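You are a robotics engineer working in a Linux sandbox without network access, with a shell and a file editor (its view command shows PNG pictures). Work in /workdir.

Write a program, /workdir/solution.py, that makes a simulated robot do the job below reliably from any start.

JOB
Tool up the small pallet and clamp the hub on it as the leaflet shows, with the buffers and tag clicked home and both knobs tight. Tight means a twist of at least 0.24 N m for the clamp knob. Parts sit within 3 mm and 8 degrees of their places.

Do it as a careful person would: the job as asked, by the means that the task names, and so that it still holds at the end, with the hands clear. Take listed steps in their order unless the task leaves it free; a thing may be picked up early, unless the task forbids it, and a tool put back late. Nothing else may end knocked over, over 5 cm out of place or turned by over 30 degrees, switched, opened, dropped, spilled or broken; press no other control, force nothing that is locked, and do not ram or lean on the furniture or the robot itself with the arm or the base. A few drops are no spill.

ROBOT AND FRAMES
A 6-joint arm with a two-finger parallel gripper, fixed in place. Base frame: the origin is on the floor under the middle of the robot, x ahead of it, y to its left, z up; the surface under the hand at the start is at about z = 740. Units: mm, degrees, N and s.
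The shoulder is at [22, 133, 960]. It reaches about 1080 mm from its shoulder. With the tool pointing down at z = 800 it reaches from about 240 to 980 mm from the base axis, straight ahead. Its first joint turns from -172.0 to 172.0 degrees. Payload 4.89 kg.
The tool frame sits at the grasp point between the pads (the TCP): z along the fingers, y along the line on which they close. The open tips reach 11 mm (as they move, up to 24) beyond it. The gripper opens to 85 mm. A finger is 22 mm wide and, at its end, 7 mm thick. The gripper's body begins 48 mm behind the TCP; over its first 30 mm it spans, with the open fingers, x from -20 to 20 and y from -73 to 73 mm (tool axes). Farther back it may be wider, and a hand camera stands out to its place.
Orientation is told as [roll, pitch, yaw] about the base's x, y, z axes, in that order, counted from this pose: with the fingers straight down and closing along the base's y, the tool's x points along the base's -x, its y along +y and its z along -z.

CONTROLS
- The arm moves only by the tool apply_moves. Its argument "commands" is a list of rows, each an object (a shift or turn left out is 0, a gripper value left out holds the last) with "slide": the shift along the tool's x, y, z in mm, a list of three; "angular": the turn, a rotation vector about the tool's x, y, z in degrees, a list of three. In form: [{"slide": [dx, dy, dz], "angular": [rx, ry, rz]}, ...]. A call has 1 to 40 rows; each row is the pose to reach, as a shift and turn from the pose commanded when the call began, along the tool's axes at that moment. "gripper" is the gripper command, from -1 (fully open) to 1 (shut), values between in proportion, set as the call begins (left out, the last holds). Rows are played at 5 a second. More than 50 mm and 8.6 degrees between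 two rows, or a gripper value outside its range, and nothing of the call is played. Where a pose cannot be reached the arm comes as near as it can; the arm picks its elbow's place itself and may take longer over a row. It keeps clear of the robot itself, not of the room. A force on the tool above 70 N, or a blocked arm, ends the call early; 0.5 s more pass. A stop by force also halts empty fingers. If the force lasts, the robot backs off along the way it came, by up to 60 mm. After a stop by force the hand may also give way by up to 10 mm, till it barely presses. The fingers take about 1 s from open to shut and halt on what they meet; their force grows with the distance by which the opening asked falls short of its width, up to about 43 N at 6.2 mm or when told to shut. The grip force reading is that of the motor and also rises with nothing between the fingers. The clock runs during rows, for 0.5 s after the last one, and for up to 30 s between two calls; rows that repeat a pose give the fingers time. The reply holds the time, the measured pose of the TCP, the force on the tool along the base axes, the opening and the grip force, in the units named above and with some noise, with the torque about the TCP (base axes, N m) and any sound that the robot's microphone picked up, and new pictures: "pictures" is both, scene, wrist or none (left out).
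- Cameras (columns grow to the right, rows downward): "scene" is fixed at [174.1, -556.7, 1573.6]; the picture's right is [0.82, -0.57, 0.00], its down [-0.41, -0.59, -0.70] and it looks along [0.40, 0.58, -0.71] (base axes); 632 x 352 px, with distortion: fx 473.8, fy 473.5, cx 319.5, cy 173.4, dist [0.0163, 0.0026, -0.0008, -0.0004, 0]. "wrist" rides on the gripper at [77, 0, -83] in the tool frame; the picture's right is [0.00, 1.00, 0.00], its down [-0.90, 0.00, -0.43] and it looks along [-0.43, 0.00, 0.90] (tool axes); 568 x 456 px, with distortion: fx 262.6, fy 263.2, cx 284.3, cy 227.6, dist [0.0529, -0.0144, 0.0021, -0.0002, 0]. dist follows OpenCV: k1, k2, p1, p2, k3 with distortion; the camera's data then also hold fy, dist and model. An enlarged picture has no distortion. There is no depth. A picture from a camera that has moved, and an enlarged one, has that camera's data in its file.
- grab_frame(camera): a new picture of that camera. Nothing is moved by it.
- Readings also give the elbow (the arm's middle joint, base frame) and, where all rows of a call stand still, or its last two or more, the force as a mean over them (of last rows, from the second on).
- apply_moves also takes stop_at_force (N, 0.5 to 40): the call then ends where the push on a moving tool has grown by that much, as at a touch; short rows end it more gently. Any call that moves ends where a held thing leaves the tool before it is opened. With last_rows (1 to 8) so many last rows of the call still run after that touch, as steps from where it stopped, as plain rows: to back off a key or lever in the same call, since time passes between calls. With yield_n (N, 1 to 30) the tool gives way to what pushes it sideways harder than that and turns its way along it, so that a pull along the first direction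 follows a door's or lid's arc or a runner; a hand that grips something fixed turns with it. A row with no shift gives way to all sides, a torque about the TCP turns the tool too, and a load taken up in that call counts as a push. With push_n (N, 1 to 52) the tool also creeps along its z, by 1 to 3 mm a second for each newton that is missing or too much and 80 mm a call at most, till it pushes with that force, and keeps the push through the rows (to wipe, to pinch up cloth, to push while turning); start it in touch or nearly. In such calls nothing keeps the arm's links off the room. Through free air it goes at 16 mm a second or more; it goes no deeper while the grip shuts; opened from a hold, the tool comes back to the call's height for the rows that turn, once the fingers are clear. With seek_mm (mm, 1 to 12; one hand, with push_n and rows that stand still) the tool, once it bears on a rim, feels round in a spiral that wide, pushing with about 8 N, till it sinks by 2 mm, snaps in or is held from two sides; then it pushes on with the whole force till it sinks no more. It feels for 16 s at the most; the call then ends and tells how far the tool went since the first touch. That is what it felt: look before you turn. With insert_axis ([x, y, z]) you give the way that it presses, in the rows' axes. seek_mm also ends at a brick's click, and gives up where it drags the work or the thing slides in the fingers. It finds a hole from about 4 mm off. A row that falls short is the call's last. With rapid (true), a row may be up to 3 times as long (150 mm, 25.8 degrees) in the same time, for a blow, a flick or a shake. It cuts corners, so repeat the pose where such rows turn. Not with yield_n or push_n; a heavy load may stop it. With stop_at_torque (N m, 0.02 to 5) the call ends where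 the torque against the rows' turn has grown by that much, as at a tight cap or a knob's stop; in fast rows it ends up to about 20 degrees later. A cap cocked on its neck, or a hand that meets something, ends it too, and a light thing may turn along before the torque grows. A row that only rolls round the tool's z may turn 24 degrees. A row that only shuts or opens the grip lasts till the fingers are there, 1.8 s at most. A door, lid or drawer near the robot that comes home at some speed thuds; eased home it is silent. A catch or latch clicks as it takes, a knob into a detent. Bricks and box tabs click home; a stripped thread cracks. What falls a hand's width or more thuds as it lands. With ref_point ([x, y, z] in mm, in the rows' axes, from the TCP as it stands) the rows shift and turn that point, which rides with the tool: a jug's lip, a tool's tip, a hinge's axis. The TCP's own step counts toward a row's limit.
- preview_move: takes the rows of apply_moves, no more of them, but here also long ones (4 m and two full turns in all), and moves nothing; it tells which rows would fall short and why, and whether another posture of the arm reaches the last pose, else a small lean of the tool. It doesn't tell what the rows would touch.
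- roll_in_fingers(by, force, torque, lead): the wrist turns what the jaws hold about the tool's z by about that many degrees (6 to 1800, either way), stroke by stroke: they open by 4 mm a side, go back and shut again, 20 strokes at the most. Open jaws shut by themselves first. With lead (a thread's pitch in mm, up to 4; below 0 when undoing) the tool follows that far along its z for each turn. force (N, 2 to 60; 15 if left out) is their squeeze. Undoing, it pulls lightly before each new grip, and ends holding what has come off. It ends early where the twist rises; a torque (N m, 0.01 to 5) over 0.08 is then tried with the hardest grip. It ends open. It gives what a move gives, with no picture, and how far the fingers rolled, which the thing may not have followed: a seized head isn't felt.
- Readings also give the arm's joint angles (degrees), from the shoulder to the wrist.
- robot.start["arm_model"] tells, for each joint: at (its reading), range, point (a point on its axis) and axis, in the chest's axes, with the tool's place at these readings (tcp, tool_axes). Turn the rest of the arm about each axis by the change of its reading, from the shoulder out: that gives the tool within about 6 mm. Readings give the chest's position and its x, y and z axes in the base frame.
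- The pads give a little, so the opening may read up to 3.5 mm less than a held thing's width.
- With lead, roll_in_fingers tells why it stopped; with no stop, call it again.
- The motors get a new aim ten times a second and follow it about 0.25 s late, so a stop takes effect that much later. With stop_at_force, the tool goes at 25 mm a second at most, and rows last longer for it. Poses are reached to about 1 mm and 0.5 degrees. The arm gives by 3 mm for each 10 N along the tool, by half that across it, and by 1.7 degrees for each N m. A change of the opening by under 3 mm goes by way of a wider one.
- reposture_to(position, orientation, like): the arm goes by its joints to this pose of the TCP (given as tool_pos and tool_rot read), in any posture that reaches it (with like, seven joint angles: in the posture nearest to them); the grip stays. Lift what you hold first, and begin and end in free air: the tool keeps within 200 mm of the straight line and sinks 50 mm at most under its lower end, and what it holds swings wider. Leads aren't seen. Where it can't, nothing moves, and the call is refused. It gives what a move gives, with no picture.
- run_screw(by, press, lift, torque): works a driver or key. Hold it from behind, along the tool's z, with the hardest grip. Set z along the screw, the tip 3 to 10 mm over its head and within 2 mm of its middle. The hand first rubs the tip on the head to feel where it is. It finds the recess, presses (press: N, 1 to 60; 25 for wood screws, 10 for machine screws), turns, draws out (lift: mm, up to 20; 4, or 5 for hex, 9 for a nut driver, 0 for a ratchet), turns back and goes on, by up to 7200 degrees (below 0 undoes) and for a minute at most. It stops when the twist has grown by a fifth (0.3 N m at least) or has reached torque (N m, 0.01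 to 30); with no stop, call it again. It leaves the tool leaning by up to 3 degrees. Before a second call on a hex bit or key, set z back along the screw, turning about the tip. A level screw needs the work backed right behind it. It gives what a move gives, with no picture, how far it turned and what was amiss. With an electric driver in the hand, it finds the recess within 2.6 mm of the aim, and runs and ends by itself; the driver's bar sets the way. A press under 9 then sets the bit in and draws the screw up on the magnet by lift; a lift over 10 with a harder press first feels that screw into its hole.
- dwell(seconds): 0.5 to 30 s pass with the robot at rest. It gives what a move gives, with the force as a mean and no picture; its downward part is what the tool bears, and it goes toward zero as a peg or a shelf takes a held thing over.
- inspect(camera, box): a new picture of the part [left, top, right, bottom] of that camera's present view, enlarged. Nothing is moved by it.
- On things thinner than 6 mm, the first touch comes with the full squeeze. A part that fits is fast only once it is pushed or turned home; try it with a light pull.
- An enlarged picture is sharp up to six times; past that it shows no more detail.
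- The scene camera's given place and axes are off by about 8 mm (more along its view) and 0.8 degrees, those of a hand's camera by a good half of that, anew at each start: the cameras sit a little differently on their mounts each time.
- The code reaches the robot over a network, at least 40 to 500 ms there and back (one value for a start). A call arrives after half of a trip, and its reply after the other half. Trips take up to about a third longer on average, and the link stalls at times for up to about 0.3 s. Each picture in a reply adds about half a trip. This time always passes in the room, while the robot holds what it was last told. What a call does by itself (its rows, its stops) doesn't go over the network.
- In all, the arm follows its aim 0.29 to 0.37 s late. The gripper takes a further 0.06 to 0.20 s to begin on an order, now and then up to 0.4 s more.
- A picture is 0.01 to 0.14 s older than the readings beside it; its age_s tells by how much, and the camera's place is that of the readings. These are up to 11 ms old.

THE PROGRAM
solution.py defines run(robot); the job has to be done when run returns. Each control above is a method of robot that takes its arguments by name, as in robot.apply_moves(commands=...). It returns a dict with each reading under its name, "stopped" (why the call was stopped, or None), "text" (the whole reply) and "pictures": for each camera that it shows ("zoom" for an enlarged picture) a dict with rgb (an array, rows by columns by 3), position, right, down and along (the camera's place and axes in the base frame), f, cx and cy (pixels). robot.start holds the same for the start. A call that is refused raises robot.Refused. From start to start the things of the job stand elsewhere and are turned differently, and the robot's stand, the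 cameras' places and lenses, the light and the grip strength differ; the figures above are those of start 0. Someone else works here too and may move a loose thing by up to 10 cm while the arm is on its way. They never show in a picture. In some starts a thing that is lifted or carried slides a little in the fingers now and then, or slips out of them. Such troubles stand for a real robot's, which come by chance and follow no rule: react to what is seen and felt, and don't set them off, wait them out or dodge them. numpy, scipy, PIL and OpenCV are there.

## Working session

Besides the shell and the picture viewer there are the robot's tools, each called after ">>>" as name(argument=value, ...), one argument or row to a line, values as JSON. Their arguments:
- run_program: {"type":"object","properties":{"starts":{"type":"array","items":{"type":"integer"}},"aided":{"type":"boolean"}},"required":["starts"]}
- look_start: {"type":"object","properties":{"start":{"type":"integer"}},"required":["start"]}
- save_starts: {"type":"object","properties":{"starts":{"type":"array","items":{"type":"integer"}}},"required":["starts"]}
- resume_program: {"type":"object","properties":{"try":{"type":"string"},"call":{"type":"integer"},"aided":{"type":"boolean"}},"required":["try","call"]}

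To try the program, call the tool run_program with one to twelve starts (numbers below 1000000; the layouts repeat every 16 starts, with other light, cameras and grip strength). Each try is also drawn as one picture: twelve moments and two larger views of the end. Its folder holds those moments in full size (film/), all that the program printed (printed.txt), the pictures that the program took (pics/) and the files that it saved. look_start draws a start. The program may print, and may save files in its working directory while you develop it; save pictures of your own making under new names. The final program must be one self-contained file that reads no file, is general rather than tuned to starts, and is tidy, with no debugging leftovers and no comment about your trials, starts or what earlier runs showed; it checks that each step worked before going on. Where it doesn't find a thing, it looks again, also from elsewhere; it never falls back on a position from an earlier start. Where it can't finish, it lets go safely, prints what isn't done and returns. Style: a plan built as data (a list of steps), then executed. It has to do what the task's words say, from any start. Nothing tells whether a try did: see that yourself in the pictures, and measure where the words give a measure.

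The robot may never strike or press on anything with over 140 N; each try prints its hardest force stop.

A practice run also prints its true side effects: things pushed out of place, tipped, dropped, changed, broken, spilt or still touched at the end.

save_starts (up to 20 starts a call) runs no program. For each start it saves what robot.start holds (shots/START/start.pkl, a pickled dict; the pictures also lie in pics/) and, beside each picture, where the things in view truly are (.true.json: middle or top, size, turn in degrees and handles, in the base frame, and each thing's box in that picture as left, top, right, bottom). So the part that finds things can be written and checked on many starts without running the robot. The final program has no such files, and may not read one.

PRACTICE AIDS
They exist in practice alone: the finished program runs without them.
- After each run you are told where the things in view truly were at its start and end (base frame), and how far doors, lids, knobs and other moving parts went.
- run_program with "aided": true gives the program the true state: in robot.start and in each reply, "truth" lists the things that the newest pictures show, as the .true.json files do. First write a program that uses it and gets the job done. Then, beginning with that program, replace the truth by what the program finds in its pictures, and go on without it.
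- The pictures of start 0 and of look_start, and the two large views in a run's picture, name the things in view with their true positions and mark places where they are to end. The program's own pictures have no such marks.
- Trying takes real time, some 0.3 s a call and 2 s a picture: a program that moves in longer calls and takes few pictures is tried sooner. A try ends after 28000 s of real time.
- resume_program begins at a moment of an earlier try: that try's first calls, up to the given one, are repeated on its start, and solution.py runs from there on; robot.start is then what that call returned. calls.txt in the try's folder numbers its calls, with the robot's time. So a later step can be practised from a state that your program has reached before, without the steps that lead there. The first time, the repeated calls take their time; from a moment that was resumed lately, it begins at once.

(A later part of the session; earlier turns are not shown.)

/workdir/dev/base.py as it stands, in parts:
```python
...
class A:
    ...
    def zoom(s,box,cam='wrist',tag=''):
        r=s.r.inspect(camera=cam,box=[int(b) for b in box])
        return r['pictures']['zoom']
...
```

>>> run_program(
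  starts=[48000,48017,48034,48051,48068,48085],
)

```text
start 48000: the program ran to its end; ended at 1183 s after 489 calls; force stops 0; side effects: none; picture: runs/028_start48000/film.png
truly, at the start (base frame, mm): small pallet middle [660.0, 50.0, 773.0], turned -90.0 degrees; rest pad middle [542.0, 338.0, 752.0], turned -16.0 degrees; rest pad middle [726.0, 433.0, 752.0], turned -16.0 degrees; rest pad middle [651.0, 212.0, 752.0], turned 65.0 degrees; centre pin middle [462.0, 347.0, 763.0], turned 121.0 degrees; index pin middle [620.0, 480.0, 758.0], turned 41.0 degrees; heel post middle [740.0, -329.0, 762.0], turned 27.0 degrees; strap clamp middle [477.0, 156.0, 746.0], turned -38.0 degrees; heel post middle [705.0, -133.0, 762.0], turned 60.0 degrees; strap clamp middle [635.0, -116.0, 746.0], turned 7.0 degrees; flanged hub middle [781.0, 346.0, 756.0], turned -86.0 degrees; corner buffer middle [542.0, -95.0, 753.0], turned 65.0 degrees; corner buffer middle [815.0, -317.0, 753.0], turned -98.0 degrees; corner buffer middle [507.0, -180.0, 753.0], turned -40.0 degrees; corner buffer middle [814.0, -248.0, 753.0], turned -20.0 degrees; data tag middle [464.0, -74.0, 750.0], turned -127.0 degrees
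truly, at the end (base frame, mm): small pallet middle [659.0, 50.0, 773.0], turned -90.0 degrees; centre pin middle [659.0, 49.0, 769.0], turned 82.0 degrees; index pin middle [624.0, 50.0, 764.0], turned 11.0 degrees; heel post middle [659.0, -46.0, 768.0], turned 7.0 degrees; strap clamp middle [658.0, 121.0, 789.0], turned 91.0 degrees; heel post middle [658.0, 146.0, 768.0], turned 161.0 degrees; strap clamp middle [659.0, -21.0, 789.0], turned -90.0 degrees; flanged hub middle [659.0, 50.0, 787.0], turned -90.0 degrees; corner buffer middle [727.0, -56.0, 760.0], turned 75.0 degrees; corner buffer middle [726.0, 156.0, 760.0], turned -48.0 degrees; corner buffer middle [590.0, 156.0, 760.0], turned 120.0 degrees; corner buffer middle [591.0, -56.0, 760.0], turned -88.0 degrees; data tag middle [593.0, 106.0, 759.0], turned -97.0 degrees; clamp knob middle [659.0, 114.0, 808.0], turned -106.0 degrees; clamp knob middle [659.0, -14.0, 808.0], turned 119.0 degrees; buffer board middle [650.0, -240.0, 749.0], turned -90.0 degrees
The clamp knob at (-64, 0) took a twist of 0.42 N m.
The clamp knob at (64, 0) took a twist of 0.42 N m.
The pallet is tooled up, and the hub is clamped.

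start 48017: the program ran to its end; ended at 1237 s after 497 calls; force stops 0; side effects: none; picture: runs/028_start48017/film.png
truly, at the start (base frame, mm): small pallet middle [665.0, 150.0, 773.0], turned -87.0 degrees; rest pad middle [526.0, 219.0, 752.0], turned 92.0 degrees; rest pad middle [550.0, 527.0, 752.0], turned 24.0 degrees; rest pad middle [637.0, 307.0, 752.0], turned -121.0 degrees; centre pin middle [826.0, 537.0, 763.0], turned -83.0 degrees; index pin middle [663.0, 570.0, 758.0], turned 149.0 degrees; heel post middle [532.0, 89.0, 762.0], turned -58.0 degrees; strap clamp middle [422.0, 428.0, 746.0], turned -16.0 degrees; heel post middle [792.0, -242.0, 762.0], turned 93.0 degrees; strap clamp middle [465.0, -137.0, 746.0], turned -151.0 degrees; flanged hub middle [766.0, 399.0, 756.0], turned -87.0 degrees; corner buffer middle [633.0, -323.0, 753.0], turned -101.0 degrees; corner buffer middle [505.0, 31.0, 753.0], turned 19.0 degrees; corner buffer middle [565.0, -221.0, 753.0], turned 87.0 degrees; corner buffer middle [812.0, -126.0, 753.0], turned -118.0 degrees; data tag middle [746.0, -31.0, 750.0], turned -22.0 degrees
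truly, at the end (base frame, mm): small pallet middle [665.0, 148.0, 773.0], turned -87.0 degrees; rest pad middle [649.0, 116.0, 758.0], turned 121.0 degrees; centre pin middle [665.0, 147.0, 769.0], turned -110.0 degrees; index pin middle [630.0, 146.0, 764.0], turned 123.0 degrees; heel post middle [660.0, 243.0, 768.0], turned 35.0 degrees; strap clamp middle [668.0, 77.0, 789.0], turned -86.0 degrees; heel post middle [670.0, 52.0, 768.0], turned 46.0 degrees; strap clamp middle [662.0, 218.0, 789.0], turned 94.0 degrees; flanged hub middle [665.0, 147.0, 787.0], turned -88.0 degrees; corner buffer middle [727.0, 257.0, 760.0], turned -48.0 degrees; corner buffer middle [739.0, 46.0, 760.0], turned 22.0 degrees; corner buffer middle [592.0, 250.0, 760.0], turned -161.0 degrees; corner buffer middle [603.0, 38.0, 760.0], turned 155.0 degrees; data tag middle [596.0, 200.0, 759.0], turned -9.0 degrees; clamp knob middle [668.0, 84.0, 808.0], turned -125.0 degrees; clamp knob middle [662.0, 212.0, 808.0], turned -156.0 degrees
The clamp knob at (-64, 0) took a twist of 0.42 N m.
The clamp knob at (64, 0) took a twist of 0.47 N m.
The pallet is tooled up, and the hub is clamped.

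start 48034: the program ran to its end; ended at 1160 s after 486 calls; force stops 0; side effects: none; picture: runs/028_start48034/film.png
truly, at the start (base frame, mm): small pallet middle [478.0, 186.0, 773.0], turned 171.0 degrees; rest pad middle [559.0, 358.0, 752.0], turned 102.0 degrees; rest pad middle [480.0, 327.0, 752.0], turned 134.0 degrees; rest pad middle [784.0, 300.0, 752.0], turned 11.0 degrees; centre pin middle [543.0, 614.0, 763.0], turned -44.0 degrees; index pin middle [648.0, 654.0, 758.0], turned -110.0 degrees; heel post middle [766.0, 206.0, 762.0], turned -16.0 degrees; strap clamp middle [503.0, 531.0, 746.0], turned -51.0 degrees; heel post middle [481.0, 16.0, 762.0], turned 174.0 degrees; strap clamp middle [683.0, 246.0, 746.0], turned 14.0 degrees; flanged hub middle [781.0, 536.0, 756.0], turned -91.0 degrees; corner buffer middle [763.0, 158.0, 753.0], turned 84.0 degrees; corner buffer middle [571.0, -52.0, 753.0], turned -81.0 degrees; corner buffer middle [600.0, -196.0, 753.0], turned 50.0 degrees; corner buffer middle [768.0, 60.0, 753.0], turned -3.0 degrees; data tag middle [704.0, 73.0, 750.0], turned -92.0 degrees
truly, at the end (base frame, mm): small pallet middle [476.0, 185.0, 773.0], turned 171.0 degrees; centre pin middle [475.0, 185.0, 769.0], turned -33.0 degrees; index pin middle [481.0, 220.0, 764.0], turned -139.0 degrees; strap clamp middle [546.0, 173.0, 789.0], turned -8.0 degrees; heel post middle [381.0, 200.0, 768.0], turned -5.0 degrees; strap clamp middle [405.0, 196.0, 789.0], turned 171.0 degrees; flanged hub middle [475.0, 185.0, 787.0], turned -99.0 degrees; corner buffer middle [360.0, 135.0, 760.0], turned -106.0 degrees; corner buffer middle [382.0, 269.0, 760.0], turned 40.0 degrees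; corner buffer middle [591.0, 235.0, 760.0], turned 90.0 degrees; corner buffer middle [569.0, 101.0, 760.0], turned -12.0 degrees; data tag middle [541.0, 241.0, 759.0], turned -51.0 degrees; clamp knob middle [412.0, 195.0, 808.0], turned 113.0 degrees; clamp knob middle [539.0, 175.0, 808.0], turned 63.0 degrees; buffer board middle [650.0, -40.0, 749.0], turned -90.0 degrees
The clamp knob at (-64, 0) took a twist of 0.38 N m.
The clamp knob at (64, 0) took a twist of 0.41 N m.
The pallet is tooled up, and the hub is clamped.

start 48051: the program ran to its end; ended at 1246 s after 517 calls; force stops 0; side effects: none; picture: runs/028_start48051/film.png
truly, at the start (base frame, mm): small pallet middle [578.0, 498.0, 773.0], turned -45.0 degrees; rest pad middle [543.0, 717.0, 752.0], turned -59.0 degrees; rest pad middle [370.0, 572.0, 752.0], turned 113.0 degrees; rest pad middle [232.0, 648.0, 752.0], turned -62.0 degrees; centre pin middle [289.0, 857.0, 763.0], turned 150.0 degrees; index pin middle [306.0, 409.0, 758.0], turned -2.0 degrees; heel post middle [756.0, 414.0, 762.0], turned 107.0 degrees; strap clamp middle [427.0, 425.0, 746.0], turned 172.0 degrees; heel post middle [730.0, 174.0, 762.0], turned 138.0 degrees; strap clamp middle [985.0, 310.0, 746.0], turned -39.0 degrees; flanged hub middle [405.0, 851.0, 756.0], turned -44.0 degrees; corner buffer middle [686.0, 558.0, 753.0], turned -92.0 degrees; corner buffer middle [866.0, 152.0, 753.0], turned -50.0 degrees; corner buffer middle [537.0, 186.0, 753.0], turned 48.0 degrees; corner buffer middle [909.0, 413.0, 753.0], turned 51.0 degrees; data tag middle [583.0, 316.0, 750.0], turned 4.0 degrees
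truly, at the end (base frame, mm): small pallet middle [575.0, 498.0, 773.0], turned -45.0 degrees; rest pad middle [584.0, 463.0, 758.0], turned -147.0 degrees; centre pin middle [575.0, 498.0, 769.0], turned 114.0 degrees; index pin middle [551.0, 473.0, 764.0], turned 3.0 degrees; heel post middle [643.0, 430.0, 768.0], turned 52.0 degrees; strap clamp middle [525.0, 547.0, 789.0], turned 135.0 degrees; heel post middle [507.0, 566.0, 768.0], turned -97.0 degrees; strap clamp middle [625.0, 448.0, 789.0], turned -45.0 degrees; flanged hub middle [576.0, 498.0, 787.0], turned -45.0 degrees; corner buffer middle [602.0, 375.0, 760.0], turned -178.0 degrees; corner buffer middle [698.0, 471.0, 760.0], turned -65.0 degrees; corner buffer middle [452.0, 524.0, 760.0], turned 179.0 degrees; corner buffer middle [548.0, 621.0, 761.0], turned 133.0 degrees; data tag middle [489.0, 491.0, 759.0], turned 19.0 degrees; clamp knob middle [530.0, 543.0, 808.0], turned 60.0 degrees; clamp knob middle [621.0, 452.0, 808.0], turned -40.0 degrees
Setback: the flanged hub was not where it had been seen.
The clamp knob at (-64, 0) took a twist of 0.46 N m.
The clamp knob at (64, 0) took a twist of 0.42 N m.
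The pallet is tooled up, and the hub is clamped.

start 48068: the program ran to its end; ended at 1387 s after 547 calls; force stops 0; side effects: none; picture: runs/028_start48068/film.png
truly, at the start (base frame, mm): small pallet middle [559.0, 252.0, 773.0], turned -80.0 degrees; rest pad middle [547.0, 636.0, 752.0], turned 120.0 degrees; rest pad middle [638.0, 438.0, 752.0], turned -11.0 degrees; rest pad middle [535.0, 580.0, 752.0], turned -170.0 degrees; centre pin middle [686.0, 669.0, 763.0], turned -42.0 degrees; index pin middle [707.0, 279.0, 758.0], turned -110.0 degrees; heel post middle [708.0, 224.0, 762.0], turned 36.0 degrees; strap clamp middle [534.0, 470.0, 746.0], turned -15.0 degrees; heel post middle [811.0, -77.0, 762.0], turned 12.0 degrees; strap clamp middle [524.0, -105.0, 746.0], turned 12.0 degrees; flanged hub middle [764.0, 585.0, 756.0], turned -89.0 degrees; corner buffer middle [809.0, -27.0, 753.0], turned -6.0 degrees; corner buffer middle [774.0, 74.0, 753.0], turned -35.0 degrees; corner buffer middle [710.0, 143.0, 753.0], turned 101.0 degrees; corner buffer middle [462.0, 68.0, 753.0], turned -98.0 degrees; data tag middle [608.0, -192.0, 750.0], turned -151.0 degrees
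truly, at the end (base frame, mm): small pallet middle [556.0, 252.0, 773.0], turned -81.0 degrees; rest pad middle [591.0, 257.0, 758.0], turned 89.0 degrees; centre pin middle [556.0, 252.0, 769.0], turned -72.0 degrees; index pin middle [521.0, 247.0, 764.0], turned -110.0 degrees; heel post middle [571.0, 157.0, 768.0], turned -45.0 degrees; strap clamp middle [568.0, 182.0, 789.0], turned -80.0 degrees; heel post middle [540.0, 347.0, 768.0], turned 121.0 degrees; strap clamp middle [544.0, 323.0, 789.0], turned 99.0 degrees; flanged hub middle [556.0, 253.0, 787.0], turned -81.0 degrees; corner buffer middle [506.0, 136.0, 760.0], turned -86.0 degrees; corner buffer middle [640.0, 158.0, 760.0], turned -45.0 degrees; corner buffer middle [606.0, 368.0, 760.0], turned 170.0 degrees; corner buffer middle [472.0, 345.0, 760.0], turned 11.0 degrees; data tag middle [482.0, 296.0, 759.0], turned 48.0 degrees; clamp knob middle [566.0, 189.0, 808.0], turned -34.0 degrees; clamp knob middle [546.0, 315.0, 808.0], turned 170.0 degrees
The clamp knob at (-64, 0) took a twist of 0.36 N m.
The clamp knob at (64, 0) took a twist of 0.36 N m.
The pallet is tooled up, and the hub is clamped.

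start 48085: the program ran to its end; ended at 1347 s after 563 calls; force stops 0; side effects: none; picture: runs/028_start48085/film.png
truly, at the start (base frame, mm): small pallet middle [710.0, 300.0, 773.0], turned -90.0 degrees; rest pad middle [479.0, 332.0, 752.0], turned 178.0 degrees; rest pad middle [554.0, 280.0, 752.0], turned -71.0 degrees; rest pad middle [651.0, 475.0, 752.0], turned -130.0 degrees; centre pin middle [803.0, 487.0, 763.0], turned 77.0 degrees; index pin middle [489.0, 297.0, 758.0], turned -21.0 degrees; heel post middle [506.0, 80.0, 762.0], turned -146.0 degrees; strap clamp middle [448.0, 532.0, 746.0], turned -72.0 degrees; heel post middle [930.0, 63.0, 762.0], turned -61.0 degrees; strap clamp middle [500.0, 166.0, 746.0], turned -41.0 degrees; flanged hub middle [835.0, 705.0, 756.0], turned -83.0 degrees; corner buffer middle [720.0, -161.0, 753.0], turned -152.0 degrees; corner buffer middle [559.0, 347.0, 753.0], turned 4.0 degrees; corner buffer middle [516.0, -32.0, 753.0], turned -177.0 degrees; corner buffer middle [833.0, 244.0, 753.0], turned -61.0 degrees; data tag middle [765.0, 131.0, 750.0], turned -142.0 degrees
truly, at the end (base frame, mm): small pallet middle [708.0, 300.0, 773.0], turned -90.0 degrees; rest pad middle [690.0, 268.0, 758.0], turned 120.0 degrees; centre pin middle [709.0, 299.0, 769.0], turned 67.0 degrees; index pin middle [673.0, 299.0, 764.0], turned -81.0 degrees; heel post middle [708.0, 396.0, 768.0], turned -56.0 degrees; strap clamp middle [708.0, 370.0, 789.0], turned 91.0 degrees; heel post middle [709.0, 203.0, 768.0], turned -61.0 degrees; strap clamp middle [709.0, 229.0, 789.0], turned -90.0 degrees; flanged hub middle [709.0, 299.0, 787.0], turned 0.0 degrees; corner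 buffer middle [776.0, 194.0, 760.0], turned 178.0 degrees; corner buffer middle [640.0, 406.0, 760.0], turned 95.0 degrees; corner buffer middle [640.0, 194.0, 760.0], turned 73.0 degrees; corner buffer middle [776.0, 406.0, 760.0], turned -78.0 degrees; data tag middle [642.0, 356.0, 759.0], turned -125.0 degrees; clamp knob middle [708.0, 364.0, 808.0], turned -109.0 degrees; clamp knob middle [708.0, 236.0, 808.0], turned 2.0 degrees
Setback: the corner buffer was not where it had been seen.
The clamp knob at (-64, 0) took a twist of 0.31 N m.
The clamp knob at (64, 0) took a twist of 0.42 N m.
The pallet is tooled up, and the hub is clamped.
```

View /workdir/runs/028_start48085/film.png

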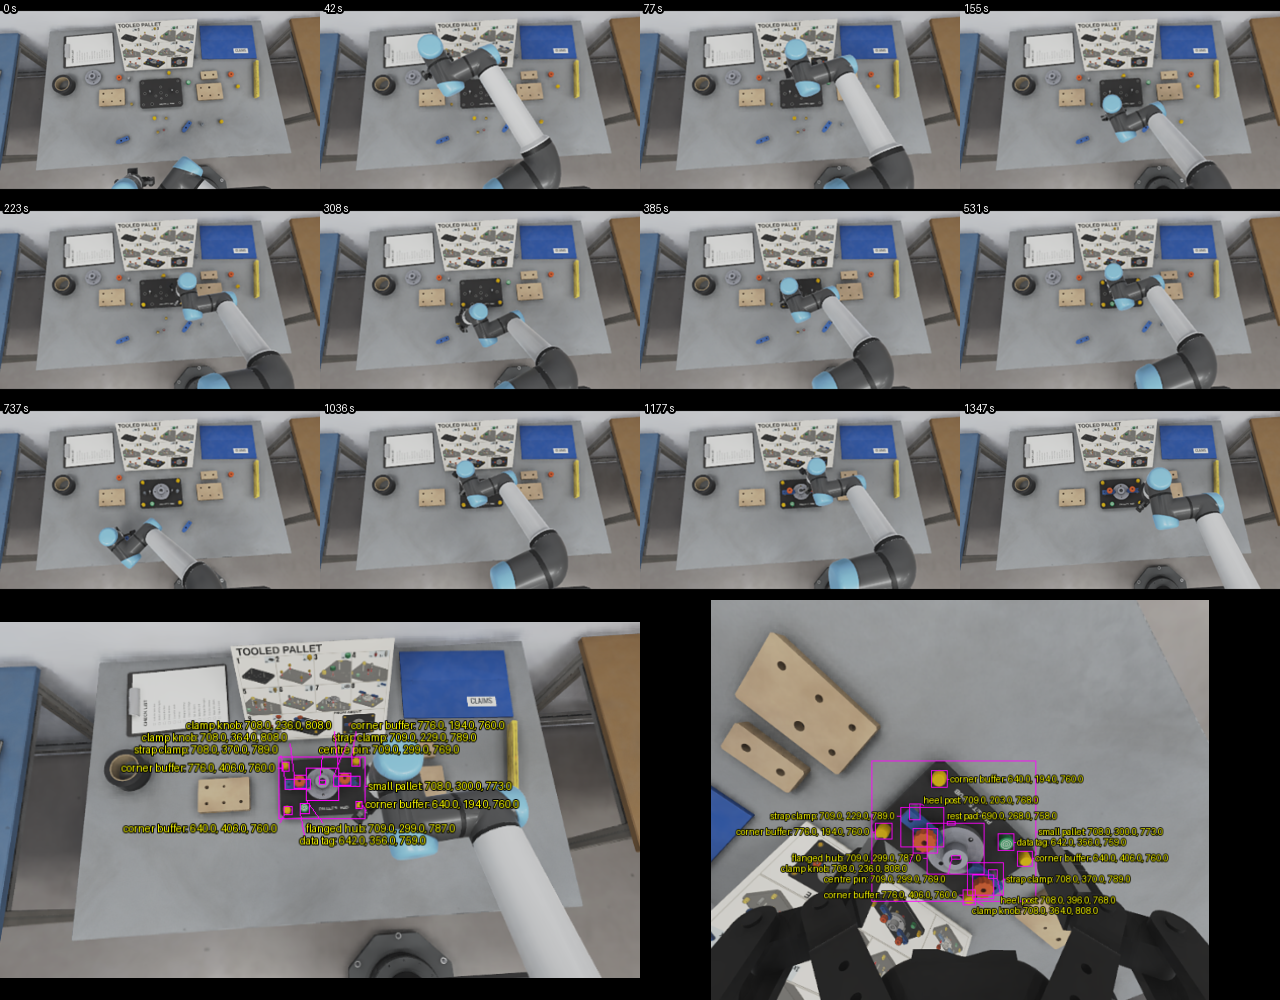

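```bash
cd /workdir && ls runs/028_start48085 runs/028_start48085/film; ls runs/028_start48085/pics | wc -l; ls pics | head -80; ls runs | head -8
```

```text
runs/028_start48085:
calls.txt
film
film.png
pics
printed.txt
solution.py

runs/028_start48085/film:
00_0s.png
01_42s.png
02_77s.png
03_155s.png
04_223s.png
05_308s.png
06_385s.png
07_531s.png
08_737s.png
09_1036s.png
10_1177s.png
11_1347s.png
364
all_scene.png
m.png
m1.png
z.png
002_start1
003_start0
004_start0
005_start0
006_start0
007_start0
008_start3
008_start5
```

```bash
cd /workdir && ls runs/002_start1/pics runs/003_start0/pics runs/004_start0/pics | grep -v json | head -60; ls runs/028_start48085/pics | grep png | tail -62 | tr '\n' ' '
```

```text
runs/002_start1/pics:
000_scene.png
000_wrist.png

runs/003_start0/pics:
000_scene.png
000_wrist.png
001_zoom.png
002_zoom.png
003_zoom.png
004_zoom.png
005_zoom.png
006_zoom.png
007_zoom.png
008_zoom.png

runs/004_start0/pics:
000_scene.png
000_wrist.png
001_scene.png
001_wrist.png
002_wrist.png
003_zoom.png
004_zoom.png
005_zoom.png
006_zoom.png
007_zoom.png
008_zoom.png
009_zoom.png
010_zoom.png
011_zoom.png
012_zoom.png
013_scene.png
013_wrist.png
014_zoom.png
367_zoom.png 370_zoom.png 374_zoom.png 376_zoom.png 377_zoom.png 384_zoom.png 387_zoom.png 390_zoom.png 394_zoom.png 397_zoom.png 399_zoom.png 400_zoom.png 407_zoom.png 410_zoom.png 413_zoom.png 417_zoom.png 420_zoom.png 427_zoom.png 430_zoom.png 433_zoom.png 437_zoom.png 439_zoom.png 440_zoom.png 447_zoom.png 450_zoom.png 453_zoom.png 457_zoom.png 461_zoom.png 463_zoom.png 464_zoom.png 473_zoom.png 477_zoom.png 480_zoom.png 483_zoom.png 486_zoom.png 488_zoom.png 489_zoom.png 505_zoom.png 508_zoom.png 511_zoom.png 514_zoom.png 517_zoom.png 525_zoom.png 528_zoom.png 531_zoom.png 534_zoom.png 536_zoom.png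 537_zoom.png 549_zoom.png 552_zoom.png 555_zoom.png 559_zoom.png 562_zoom.png 564_zoom.png 565_zoom.png 577_zoom.png 580_zoom.png 585_zoom.png 596_zoom.png 599_zoom.png 604_zoom.png 615_zoom.png 
```

```bash
cd /workdir && python3 - <<'E'
from PIL import Image
import glob
fs=[f'runs/028_start48085/pics/{n}_zoom.png' for n in (387,390,407,615)]+sorted(glob.glob('runs/004_start0/pics/*zoom.png'))[:8]
W,H=400,320
m=Image.new('RGB',(W*4,H*3))
for i,f in enumerate(fs):
    im=Image.open(f); im.thumbnail((W,H)); m.paste(im,(i%4*W,i//4*H))
m.save('pics/m.png')
E
```

```text
(no output)
```

View /workdir/pics/m.png

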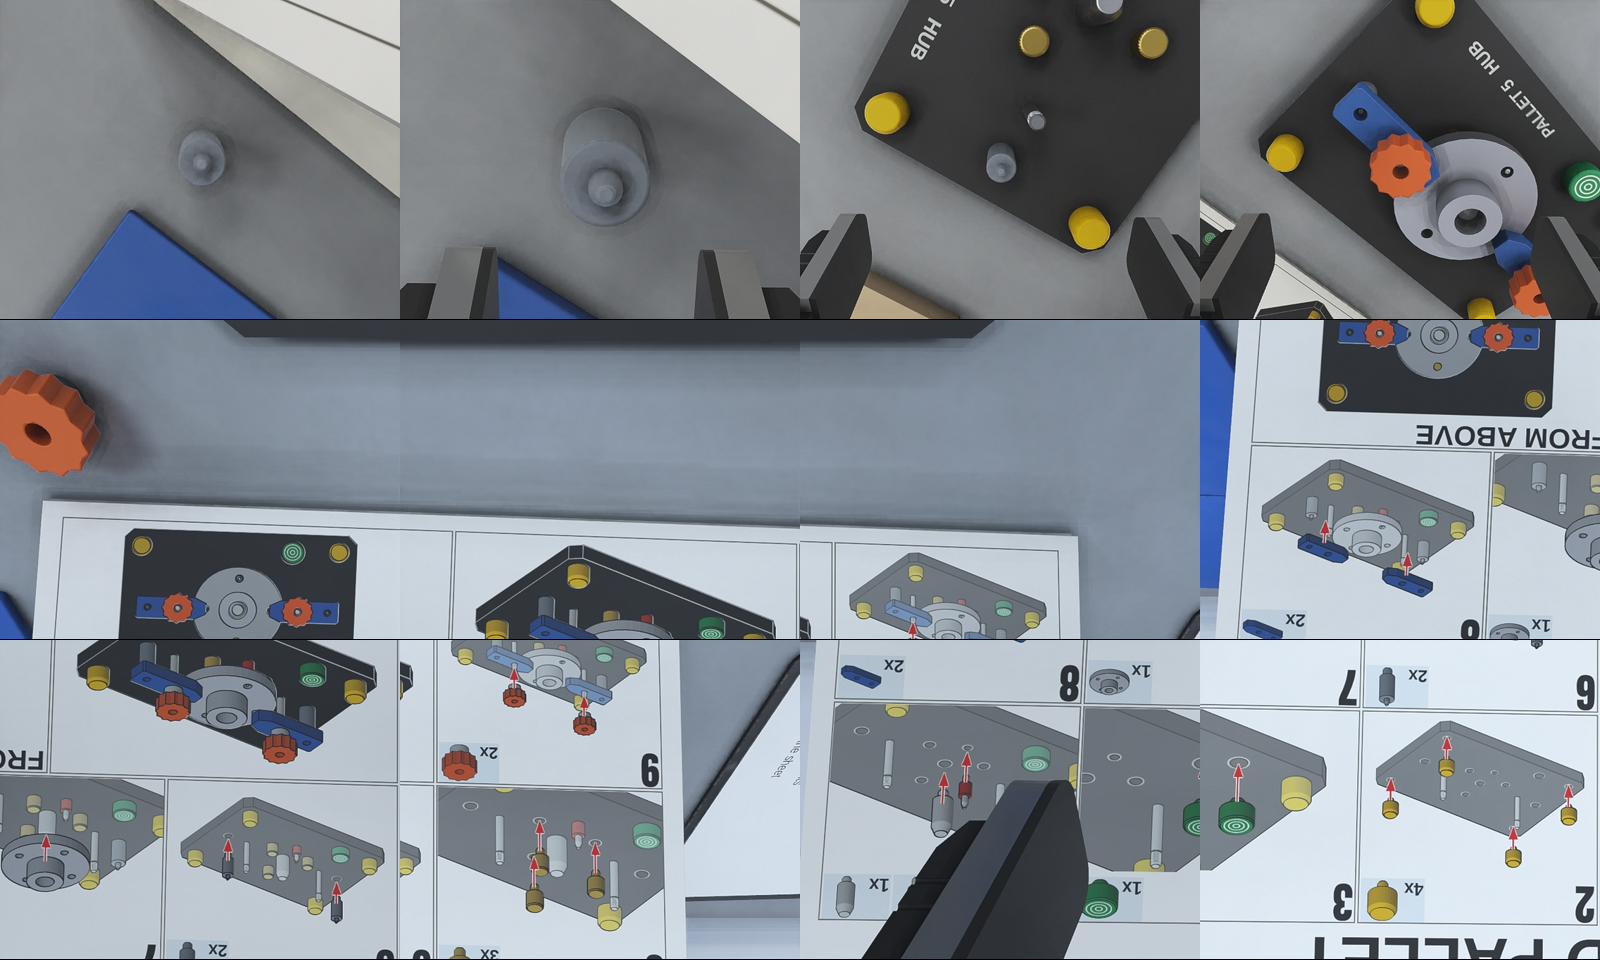

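>>> run_program(
  starts=[48102,48119,48136,48153,48170],
)

```text
start 48102: the program ran to its end; ended at 1317 s after 527 calls; force stops 0; side effects: none; picture: runs/029_start48102/film.png
truly, at the start (base frame, mm): small pallet middle [656.0, 210.0, 773.0], turned -3.0 degrees; rest pad middle [502.0, 339.0, 752.0], turned -139.0 degrees; rest pad middle [832.0, 310.0, 752.0], turned 0.0 degrees; rest pad middle [746.0, 384.0, 752.0], turned 175.0 degrees; centre pin middle [919.0, 448.0, 763.0], turned -27.0 degrees; index pin middle [601.0, 381.0, 758.0], turned -166.0 degrees; heel post middle [520.0, -59.0, 762.0], turned 13.0 degrees; strap clamp middle [833.0, 627.0, 746.0], turned -152.0 degrees; heel post middle [745.0, -206.0, 762.0], turned -95.0 degrees; strap clamp middle [487.0, 49.0, 746.0], turned 44.0 degrees; flanged hub middle [825.0, 495.0, 756.0], turned -99.0 degrees; corner buffer middle [829.0, -17.0, 753.0], turned 32.0 degrees; corner buffer middle [645.0, -200.0, 753.0], turned 88.0 degrees; corner buffer middle [826.0, 158.0, 753.0], turned -156.0 degrees; corner buffer middle [563.0, -39.0, 753.0], turned -119.0 degrees; data tag middle [604.0, 36.0, 750.0], turned -142.0 degrees
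truly, at the end (base frame, mm): small pallet middle [654.0, 209.0, 773.0], turned -3.0 degrees; rest pad middle [656.0, 245.0, 758.0], turned -112.0 degrees; centre pin middle [654.0, 209.0, 769.0], turned -132.0 degrees; index pin middle [652.0, 174.0, 764.0], turned 170.0 degrees; heel post middle [750.0, 204.0, 768.0], turned 40.0 degrees; strap clamp middle [583.0, 213.0, 789.0], turned 178.0 degrees; heel post middle [557.0, 214.0, 768.0], turned 103.0 degrees; strap clamp middle [725.0, 205.0, 789.0], turned -4.0 degrees; flanged hub middle [653.0, 209.0, 787.0], turned -93.0 degrees; corner buffer middle [763.0, 271.0, 760.0], turned 99.0 degrees; corner buffer middle [552.0, 283.0, 760.0], turned -75.0 degrees; corner buffer middle [756.0, 135.0, 760.0], turned -159.0 degrees; corner buffer middle [544.0, 147.0, 760.0], turned 108.0 degrees; data tag middle [594.0, 146.0, 759.0], turned 115.0 degrees; clamp knob middle [718.0, 206.0, 808.0], turned -92.0 degrees; clamp knob middle [590.0, 213.0, 808.0], turned -61.0 degrees
The clamp knob at (-64, 0) took a twist of 0.44 N m.
The clamp knob at (64, 0) took a twist of 0.42 N m.
The pallet is tooled up, and the hub is clamped.

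start 48119: the program ran to its end; ended at 1380 s after 557 calls; force stops 0; side effects: none; picture: runs/029_start48119/film.png
truly, at the start (base frame, mm): small pallet middle [640.0, 304.0, 773.0], turned -12.0 degrees; rest pad middle [825.0, 452.0, 752.0], turned -147.0 degrees; rest pad middle [821.0, 509.0, 752.0], turned 6.0 degrees; rest pad middle [779.0, 737.0, 752.0], turned 114.0 degrees; centre pin middle [517.0, 454.0, 763.0], turned -4.0 degrees; index pin middle [617.0, 632.0, 758.0], turned -86.0 degrees; heel post middle [537.0, -106.0, 762.0], turned -41.0 degrees; strap clamp middle [592.0, 484.0, 746.0], turned -15.0 degrees; heel post middle [722.0, 159.0, 762.0], turned 30.0 degrees; strap clamp middle [593.0, 105.0, 746.0], turned 152.0 degrees; flanged hub middle [830.0, 610.0, 756.0], turned -90.0 degrees; corner buffer middle [791.0, 146.0, 753.0], turned -98.0 degrees; corner buffer middle [868.0, -33.0, 753.0], turned 134.0 degrees; corner buffer middle [826.0, 205.0, 753.0], turned -78.0 degrees; corner buffer middle [578.0, -84.0, 753.0], turned -177.0 degrees; data tag middle [792.0, -142.0, 750.0], turned 118.0 degrees
truly, at the end (base frame, mm): small pallet middle [640.0, 303.0, 773.0], turned -12.0 degrees; centre pin middle [640.0, 303.0, 769.0], turned 13.0 degrees; index pin middle [633.0, 268.0, 764.0], turned -108.0 degrees; heel post middle [734.0, 283.0, 768.0], turned -13.0 degrees; strap clamp middle [709.0, 289.0, 789.0], turned -12.0 degrees; heel post middle [547.0, 323.0, 768.0], turned -172.0 degrees; strap clamp middle [570.0, 317.0, 789.0], turned 168.0 degrees; flanged hub middle [641.0, 303.0, 787.0], turned 78.0 degrees; corner buffer middle [758.0, 348.0, 760.0], turned -80.0 degrees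; corner buffer middle [730.0, 214.0, 760.0], turned 122.0 degrees; corner buffer middle [550.0, 391.0, 760.0], turned -51.0 degrees; corner buffer middle [522.0, 258.0, 760.0], turned 21.0 degrees; data tag middle [572.0, 250.0, 759.0], turned 17.0 degrees; clamp knob middle [703.0, 290.0, 808.0], turned 139.0 degrees; clamp knob middle [577.0, 316.0, 808.0], turned 154.0 degrees; buffer board middle [700.0, 10.0, 749.0], turned -90.0 degrees
Setback: the fingers did not close on the corner buffer.
Setback: the corner buffer was not where it had been seen.
The clamp knob at (-64, 0) took a twist of 0.44 N m.
The clamp knob at (64, 0) took a twist of 0.42 N m.
The pallet is tooled up, and the hub is clamped.

start 48136: the program ran to its end; ended at 1165 s after 517 calls; force stops 0; side effects: none; picture: runs/029_start48136/film.png
truly, at the start (base frame, mm): small pallet middle [661.0, 147.0, 773.0], turned 91.0 degrees; rest pad middle [571.0, 456.0, 752.0], turned 110.0 degrees; rest pad middle [802.0, 274.0, 752.0], turned -154.0 degrees; rest pad middle [741.0, 358.0, 752.0], turned 48.0 degrees; centre pin middle [749.0, 548.0, 763.0], turned -104.0 degrees; index pin middle [543.0, 297.0, 758.0], turned 87.0 degrees; heel post middle [842.0, -95.0, 762.0], turned -43.0 degrees; strap clamp middle [484.0, 242.0, 746.0], turned -6.0 degrees; heel post middle [490.0, -41.0, 762.0], turned 138.0 degrees; strap clamp middle [608.0, -19.0, 746.0], turned 1.0 degrees; flanged hub middle [789.0, 433.0, 756.0], turned -90.0 degrees; corner buffer middle [658.0, -275.0, 753.0], turned 111.0 degrees; corner buffer middle [529.0, 58.0, 753.0], turned -179.0 degrees; corner buffer middle [503.0, -85.0, 753.0], turned -4.0 degrees; corner buffer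 middle [728.0, -316.0, 753.0], turned 43.0 degrees; data tag middle [785.0, 38.0, 750.0], turned 43.0 degrees
truly, at the end (base frame, mm): small pallet middle [659.0, 147.0, 773.0], turned 91.0 degrees; rest pad middle [623.0, 146.0, 758.0], turned 29.0 degrees; centre pin middle [659.0, 147.0, 769.0], turned -133.0 degrees; index pin middle [694.0, 147.0, 764.0], turned 68.0 degrees; heel post middle [661.0, 51.0, 768.0], turned -111.0 degrees; strap clamp middle [657.0, 218.0, 789.0], turned 91.0 degrees; heel post middle [657.0, 243.0, 768.0], turned -120.0 degrees; strap clamp middle [660.0, 75.0, 789.0], turned -89.0 degrees; flanged hub middle [659.0, 147.0, 787.0], turned -89.0 degrees; corner buffer middle [589.0, 251.0, 760.0], turned -108.0 degrees; corner buffer middle [725.0, 254.0, 760.0], turned -158.0 degrees; corner buffer middle [729.0, 42.0, 760.0], turned -33.0 degrees; corner buffer middle [593.0, 39.0, 760.0], turned -16.0 degrees; data tag middle [726.0, 92.0, 759.0], turned 35.0 degrees; clamp knob middle [658.0, 210.0, 808.0], turned -1.0 degrees; clamp knob middle [660.0, 83.0, 808.0], turned 169.0 degrees
Setback: the clamp knob was not where it had been seen.
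The clamp knob at (-64, 0) took a twist of 0.39 N m.
The clamp knob at (64, 0) took a twist of 0.43 N m.
The pallet is tooled up, and the hub is clamped.

start 48153: the program ran to its end; ended at 1262 s after 522 calls; force stops 0; side effects: none; picture: runs/029_start48153/film.png
truly, at the start (base frame, mm): small pallet middle [670.0, 355.0, 773.0], turned -2.0 degrees; rest pad middle [616.0, 712.0, 752.0], turned 51.0 degrees; rest pad middle [617.0, 519.0, 752.0], turned 22.0 degrees; rest pad middle [839.0, 495.0, 752.0], turned -159.0 degrees; centre pin middle [817.0, 714.0, 763.0], turned -64.0 degrees; index pin middle [758.0, 482.0, 758.0], turned 161.0 degrees; heel post middle [802.0, 150.0, 762.0], turned -56.0 degrees; strap clamp middle [809.0, 638.0, 746.0], turned 168.0 degrees; heel post middle [700.0, 214.0, 762.0], turned 9.0 degrees; strap clamp middle [623.0, 205.0, 746.0], turned -13.0 degrees; flanged hub middle [646.0, 807.0, 756.0], turned -106.0 degrees; corner buffer middle [507.0, 123.0, 753.0], turned -57.0 degrees; corner buffer middle [787.0, -30.0, 753.0], turned -105.0 degrees; corner buffer middle [488.0, 258.0, 753.0], turned 175.0 degrees; corner buffer middle [657.0, -48.0, 753.0], turned 96.0 degrees; data tag middle [743.0, 217.0, 750.0], turned -142.0 degrees
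truly, at the end (base frame, mm): small pallet middle [670.0, 354.0, 773.0], turned -2.0 degrees; rest pad middle [671.0, 390.0, 758.0], turned 39.0 degrees; centre pin middle [670.0, 354.0, 769.0], turned 113.0 degrees; index pin middle [669.0, 320.0, 764.0], turned 129.0 degrees; heel post middle [766.0, 351.0, 768.0], turned -47.0 degrees; strap clamp middle [741.0, 353.0, 789.0], turned -2.0 degrees; heel post middle [574.0, 357.0, 768.0], turned 168.0 degrees; strap clamp middle [599.0, 356.0, 789.0], turned 179.0 degrees; flanged hub middle [670.0, 355.0, 787.0], turned -2.0 degrees; corner buffer middle [562.0, 290.0, 760.0], turned -158.0 degrees; corner buffer middle [778.0, 419.0, 760.0], turned -16.0 degrees; corner buffer middle [566.0, 426.0, 760.0], turned -106.0 degrees; corner buffer middle [774.0, 283.0, 760.0], turned 145.0 degrees; data tag middle [612.0, 290.0, 759.0], turned 106.0 degrees; clamp knob middle [734.0, 353.0, 808.0], turned -116.0 degrees; clamp knob middle [606.0, 356.0, 808.0], turned 91.0 degrees
The clamp knob at (-64, 0) took a twist of 0.47 N m.
The clamp knob at (64, 0) took a twist of 0.42 N m.
The pallet is tooled up, and the hub is clamped.

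start 48170: the program ran to its end; ended at 1319 s after 531 calls; force stops 0; side effects: none; picture: runs/029_start48170/film.png
truly, at the start (base frame, mm): small pallet middle [660.0, 200.0, 773.0], turned -90.0 degrees; rest pad middle [780.0, 354.0, 752.0], turned -83.0 degrees; rest pad middle [498.0, 659.0, 752.0], turned 106.0 degrees; rest pad middle [573.0, 449.0, 752.0], turned 144.0 degrees; centre pin middle [595.0, 363.0, 763.0], turned -15.0 degrees; heel post middle [658.0, -211.0, 762.0], turned -60.0 degrees; strap clamp middle [487.0, 301.0, 746.0], turned -104.0 degrees; heel post middle [742.0, -210.0, 762.0], turned -156.0 degrees; strap clamp middle [637.0, 26.0, 746.0], turned -9.0 degrees; flanged hub middle [786.0, 506.0, 756.0], turned -86.0 degrees; corner buffer middle [788.0, -186.0, 753.0], turned -93.0 degrees; corner buffer middle [758.0, 19.0, 753.0], turned 108.0 degrees; corner buffer middle [562.0, -78.0, 753.0], turned -147.0 degrees; corner buffer middle [521.0, 106.0, 753.0], turned -117.0 degrees; data tag middle [468.0, 30.0, 750.0], turned -133.0 degrees; clamp knob middle [676.0, 370.0, 753.0], turned -84.0 degrees
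truly, at the end (base frame, mm): small pallet middle [661.0, 200.0, 773.0], turned -90.0 degrees; centre pin middle [660.0, 200.0, 769.0], turned -25.0 degrees; index pin middle [625.0, 200.0, 764.0], turned 109.0 degrees; heel post middle [661.0, 296.0, 768.0], turned 50.0 degrees; strap clamp middle [660.0, 129.0, 789.0], turned -89.0 degrees; heel post middle [661.0, 104.0, 768.0], turned 154.0 degrees; strap clamp middle [661.0, 270.0, 789.0], turned 88.0 degrees; flanged hub middle [659.0, 199.0, 787.0], turned -90.0 degrees; corner buffer middle [593.0, 306.0, 760.0], turned 37.0 degrees; corner buffer middle [729.0, 306.0, 760.0], turned 128.0 degrees; corner buffer middle [592.0, 94.0, 760.0], turned 113.0 degrees; corner buffer middle [728.0, 94.0, 760.0], turned -138.0 degrees; data tag middle [595.0, 256.0, 759.0], turned 36.0 degrees; clamp knob middle [661.0, 264.0, 808.0], turned -142.0 degrees; clamp knob middle [660.0, 136.0, 808.0], turned -152.0 degrees; buffer board middle [650.0, -90.0, 749.0], turned -90.0 degrees
Setback: the fingers did not close on the rest pad.
Setback: the rest pad was not where it had been seen.
The clamp knob at (-64, 0) took a twist of 0.43 N m.
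The clamp knob at (64, 0) took a twist of 0.41 N m.
The pallet is tooled up, and the hub is clamped.
```

>>> run_program(
  starts=[48187,48204,48221,48238,48255],
)

```text
start 48187: the program ran to its end; ended at 1228 s after 508 calls; force stops 0; side effects: none; picture: runs/030_start48187/film.png
truly, at the start (base frame, mm): small pallet middle [660.0, 350.0, 773.0], turned -90.0 degrees; rest pad middle [657.0, 745.0, 752.0], turned 162.0 degrees; rest pad middle [532.0, 729.0, 752.0], turned -55.0 degrees; rest pad middle [721.0, 521.0, 752.0], turned 169.0 degrees; centre pin middle [502.0, 378.0, 763.0], turned 145.0 degrees; heel post middle [435.0, 182.0, 762.0], turned 21.0 degrees; strap clamp middle [488.0, 448.0, 746.0], turned 82.0 degrees; heel post middle [712.0, 162.0, 762.0], turned 176.0 degrees; strap clamp middle [570.0, -78.0, 746.0], turned -45.0 degrees; flanged hub middle [781.0, 687.0, 756.0], turned 106.0 degrees; corner buffer middle [513.0, 153.0, 753.0], turned 83.0 degrees; corner buffer middle [480.0, 265.0, 753.0], turned 160.0 degrees; corner buffer middle [525.0, 92.0, 753.0], turned -107.0 degrees; corner buffer middle [783.0, 204.0, 753.0], turned -119.0 degrees; data tag middle [427.0, 224.0, 750.0], turned 15.0 degrees; clamp knob middle [644.0, 523.0, 753.0], turned 8.0 degrees
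truly, at the end (base frame, mm): small pallet middle [659.0, 351.0, 773.0], turned -90.0 degrees; rest pad middle [640.0, 320.0, 758.0], turned 18.0 degrees; centre pin middle [659.0, 351.0, 769.0], turned 135.0 degrees; index pin middle [624.0, 351.0, 764.0], turned 80.0 degrees; heel post middle [658.0, 255.0, 768.0], turned -69.0 degrees; strap clamp middle [659.0, 422.0, 789.0], turned 90.0 degrees; heel post middle [660.0, 447.0, 768.0], turned -108.0 degrees; strap clamp middle [658.0, 280.0, 789.0], turned -90.0 degrees; flanged hub middle [659.0, 351.0, 787.0], turned -180.0 degrees; corner buffer middle [590.0, 245.0, 760.0], turned -7.0 degrees; corner buffer middle [726.0, 244.0, 760.0], turned 131.0 degrees; corner buffer middle [591.0, 457.0, 760.0], turned 2.0 degrees; corner buffer middle [727.0, 456.0, 760.0], turned -89.0 degrees; data tag middle [593.0, 407.0, 759.0], turned 115.0 degrees; clamp knob middle [659.0, 415.0, 808.0], turned -18.0 degrees; clamp knob middle [658.0, 287.0, 808.0], turned -87.0 degrees
The clamp knob at (-64, 0) took a twist of 0.36 N m.
The clamp knob at (64, 0) took a twist of 0.37 N m.
The pallet is tooled up, and the hub is clamped.

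start 48204: the program ran to its end; ended at 1312 s after 502 calls; force stops 0; side effects: none; picture: runs/030_start48204/film.png
truly, at the start (base frame, mm): small pallet middle [710.0, 200.0, 773.0], turned -90.0 degrees; rest pad middle [490.0, 461.0, 752.0], turned 176.0 degrees; rest pad middle [836.0, 285.0, 752.0], turned 33.0 degrees; rest pad middle [802.0, 630.0, 752.0], turned -120.0 degrees; centre pin middle [556.0, 545.0, 763.0], turned -171.0 degrees; index pin middle [585.0, 298.0, 758.0], turned 58.0 degrees; heel post middle [553.0, 50.0, 762.0], turned -178.0 degrees; strap clamp middle [589.0, 421.0, 746.0], turned -104.0 degrees; heel post middle [574.0, -8.0, 762.0], turned -40.0 degrees; strap clamp middle [517.0, 185.0, 746.0], turned 92.0 degrees; flanged hub middle [827.0, 516.0, 756.0], turned -92.0 degrees; corner buffer middle [582.0, 164.0, 753.0], turned 59.0 degrees; corner buffer middle [843.0, -216.0, 753.0], turned -29.0 degrees; corner buffer middle [578.0, -203.0, 753.0], turned 171.0 degrees; corner buffer middle [752.0, -212.0, 753.0], turned -35.0 degrees; data tag middle [885.0, -48.0, 750.0], turned -5.0 degrees
truly, at the end (base frame, mm): small pallet middle [709.0, 201.0, 773.0], turned -90.0 degrees; rest pad middle [690.0, 232.0, 758.0], turned -145.0 degrees; rest pad middle [690.0, 170.0, 758.0], turned 127.0 degrees; centre pin middle [709.0, 201.0, 769.0], turned 159.0 degrees; index pin middle [674.0, 201.0, 764.0], turned 48.0 degrees; heel post middle [709.0, 297.0, 768.0], turned -87.0 degrees; strap clamp middle [709.0, 271.0, 789.0], turned 92.0 degrees; heel post middle [708.0, 105.0, 768.0], turned -100.0 degrees; strap clamp middle [709.0, 131.0, 789.0], turned -91.0 degrees; flanged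 hub middle [709.0, 202.0, 787.0], turned -90.0 degrees; corner buffer middle [641.0, 95.0, 760.0], turned -41.0 degrees; corner buffer middle [777.0, 95.0, 760.0], turned -80.0 degrees; corner buffer middle [641.0, 307.0, 760.0], turned -59.0 degrees; corner buffer middle [777.0, 307.0, 760.0], turned 54.0 degrees; data tag middle [643.0, 257.0, 759.0], turned 16.0 degrees; clamp knob middle [709.0, 137.0, 808.0], turned 120.0 degrees
The clamp knob at (-64, 0) took a twist of 0.52 N m.
The clamp knob at (64, 0) took a twist of 0.43 N m.
The pallet is tooled up, and the hub is clamped.

start 48221: the program ran to its end; ended at 1267 s after 532 calls; force stops 0; side effects: none; picture: runs/030_start48221/film.png
truly, at the start (base frame, mm): small pallet middle [686.0, 229.0, 773.0], turned -97.0 degrees; rest pad middle [801.0, 694.0, 752.0], turned -66.0 degrees; rest pad middle [642.0, 395.0, 752.0], turned -159.0 degrees; rest pad middle [546.0, 317.0, 752.0], turned -90.0 degrees; centre pin middle [455.0, 672.0, 763.0], turned 149.0 degrees; index pin middle [720.0, 414.0, 758.0], turned -130.0 degrees; heel post middle [503.0, 252.0, 762.0], turned 44.0 degrees; strap clamp middle [466.0, 367.0, 746.0], turned 60.0 degrees; heel post middle [638.0, -166.0, 762.0], turned -8.0 degrees; strap clamp middle [417.0, 99.0, 746.0], turned 74.0 degrees; flanged hub middle [780.0, 560.0, 756.0], turned -90.0 degrees; corner buffer middle [831.0, -7.0, 753.0], turned 5.0 degrees; corner buffer middle [541.0, 242.0, 753.0], turned -1.0 degrees; corner buffer middle [685.0, -177.0, 753.0], turned -156.0 degrees; corner buffer middle [544.0, -137.0, 753.0], turned 8.0 degrees; data tag middle [497.0, 162.0, 750.0], turned -32.0 degrees
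truly, at the end (base frame, mm): small pallet middle [685.0, 229.0, 773.0], turned -97.0 degrees; rest pad middle [663.0, 200.0, 758.0], turned -9.0 degrees; centre pin middle [685.0, 229.0, 769.0], turned 113.0 degrees; index pin middle [650.0, 233.0, 764.0], turned -137.0 degrees; heel post middle [697.0, 324.0, 768.0], turned 106.0 degrees; strap clamp middle [693.0, 300.0, 789.0], turned 83.0 degrees; heel post middle [673.0, 134.0, 768.0], turned -65.0 degrees; strap clamp middle [677.0, 159.0, 789.0], turned -97.0 degrees; flanged hub middle [685.0, 230.0, 787.0], turned -97.0 degrees; corner buffer middle [630.0, 343.0, 760.0], turned 88.0 degrees; corner buffer middle [604.0, 132.0, 760.0], turned -138.0 degrees; corner buffer middle [739.0, 116.0, 760.0], turned -142.0 degrees; corner buffer middle [765.0, 326.0, 760.0], turned 61.0 degrees; data tag middle [626.0, 293.0, 759.0], turned -19.0 degrees; clamp knob middle [693.0, 293.0, 808.0], turned -175.0 degrees; clamp knob middle [677.0, 166.0, 808.0], turned 55.0 degrees
Setback: the fingers did not close on the rest pad.
Setback: the rest pad was not where it had been seen.
The clamp knob at (-64, 0) took a twist of 0.45 N m.
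The clamp knob at (64, 0) took a twist of 0.44 N m.
The pallet is tooled up, and the hub is clamped.

start 48238: the program ran to its end; ended at 1197 s after 485 calls; force stops 0; side effects: none; picture: runs/030_start48238/film.png
truly, at the start (base frame, mm): small pallet middle [610.0, 137.0, 773.0], turned -124.0 degrees; rest pad middle [441.0, 267.0, 752.0], turned 81.0 degrees; rest pad middle [779.0, 389.0, 752.0], turned -159.0 degrees; rest pad middle [462.0, 353.0, 752.0], turned -39.0 degrees; centre pin middle [541.0, 435.0, 763.0], turned 112.0 degrees; index pin middle [495.0, 398.0, 758.0], turned 172.0 degrees; heel post middle [777.0, -51.0, 762.0], turned 71.0 degrees; strap clamp middle [598.0, 329.0, 746.0], turned -165.0 degrees; heel post middle [751.0, -305.0, 762.0], turned -39.0 degrees; strap clamp middle [491.0, -50.0, 746.0], turned 179.0 degrees; flanged hub middle [767.0, 551.0, 756.0], turned -93.0 degrees; corner buffer middle [813.0, -124.0, 753.0], turned -80.0 degrees; corner buffer middle [629.0, -295.0, 753.0], turned -74.0 degrees; corner buffer middle [783.0, 65.0, 753.0], turned -125.0 degrees; corner buffer middle [663.0, -56.0, 761.0], turned 90.0 degrees; data tag middle [730.0, -261.0, 750.0], turned -11.0 degrees
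truly, at the end (base frame, mm): small pallet middle [608.0, 137.0, 773.0], turned -124.0 degrees; rest pad middle [575.0, 121.0, 758.0], turned 67.0 degrees; centre pin middle [608.0, 137.0, 769.0], turned 79.0 degrees; index pin middle [579.0, 156.0, 764.0], turned -161.0 degrees; heel post middle [554.0, 57.0, 768.0], turned -33.0 degrees; strap clamp middle [569.0, 78.0, 789.0], turned -123.0 degrees; strap clamp middle [647.0, 196.0, 789.0], turned 57.0 degrees; flanged hub middle [608.0, 137.0, 787.0], turned -124.0 degrees; corner buffer middle [606.0, 11.0, 760.0], turned -114.0 degrees; corner buffer middle [493.0, 86.0, 760.0], turned -157.0 degrees; corner buffer middle [724.0, 187.0, 760.0], turned -109.0 degrees; corner buffer middle [610.0, 263.0, 760.0], turned 176.0 degrees; data tag middle [584.0, 220.0, 759.0], turned 146.0 degrees; clamp knob middle [644.0, 190.0, 808.0], turned 16.0 degrees; clamp knob middle [573.0, 84.0, 808.0], turned -99.0 degrees; buffer board middle [638.0, -106.0, 749.0], turned -90.0 degrees
The clamp knob at (-64, 0) took a twist of 0.46 N m.
The clamp knob at (64, 0) took a twist of 0.41 N m.
The pallet is tooled up, and the hub is clamped.

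start 48255: the program ran to its end; ended at 1455 s after 544 calls; force stops 0; side effects: none; picture: runs/030_start48255/film.png
truly, at the start (base frame, mm): small pallet middle [665.0, 269.0, 773.0], turned -92.0 degrees; rest pad middle [695.0, 720.0, 752.0], turned -35.0 degrees; rest pad middle [841.0, 547.0, 752.0], turned 55.0 degrees; rest pad middle [594.0, 758.0, 752.0], turned 152.0 degrees; centre pin middle [728.0, 542.0, 763.0], turned -25.0 degrees; index pin middle [745.0, 728.0, 758.0], turned -102.0 degrees; heel post middle [575.0, -65.0, 762.0], turned 14.0 degrees; strap clamp middle [765.0, 474.0, 746.0], turned 116.0 degrees; heel post middle [478.0, 21.0, 762.0], turned 95.0 degrees; strap clamp middle [530.0, 149.0, 746.0], turned -97.0 degrees; flanged hub middle [420.0, 481.0, 756.0], turned 117.0 degrees; corner buffer middle [819.0, -151.0, 753.0], turned 165.0 degrees; corner buffer middle [794.0, -96.0, 753.0], turned 70.0 degrees; corner buffer middle [841.0, -57.0, 753.0], turned 104.0 degrees; corner buffer middle [415.0, 94.0, 753.0], turned -46.0 degrees; data tag middle [818.0, 25.0, 750.0], turned -64.0 degrees
truly, at the end (base frame, mm): small pallet middle [664.0, 268.0, 773.0], turned -92.0 degrees; rest pad middle [645.0, 237.0, 758.0], turned 172.0 degrees; centre pin middle [664.0, 268.0, 769.0], turned -46.0 degrees; index pin middle [629.0, 269.0, 764.0], turned 8.0 degrees; heel post middle [666.0, 364.0, 768.0], turned 104.0 degrees; strap clamp middle [662.0, 197.0, 789.0], turned -91.0 degrees; heel post middle [662.0, 172.0, 768.0], turned 34.0 degrees; strap clamp middle [666.0, 338.0, 789.0], turned 89.0 degrees; flanged hub middle [665.0, 267.0, 787.0], turned 88.0 degrees; corner buffer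 middle [729.0, 160.0, 760.0], turned 163.0 degrees; corner buffer middle [735.0, 372.0, 760.0], turned 109.0 degrees; corner buffer middle [593.0, 164.0, 760.0], turned 2.0 degrees; corner buffer middle [599.0, 376.0, 760.0], turned 73.0 degrees; data tag middle [600.0, 326.0, 759.0], turned 105.0 degrees; clamp knob middle [663.0, 204.0, 808.0], turned -121.0 degrees; clamp knob middle [666.0, 332.0, 808.0], turned -176.0 degrees
Setback: the data tag was not where it had been seen.
The clamp knob at (-64, 0) took a twist of 0.41 N m.
The clamp knob at (64, 0) took a twist of 0.41 N m.
The pallet is tooled up, and the hub is clamped.
```

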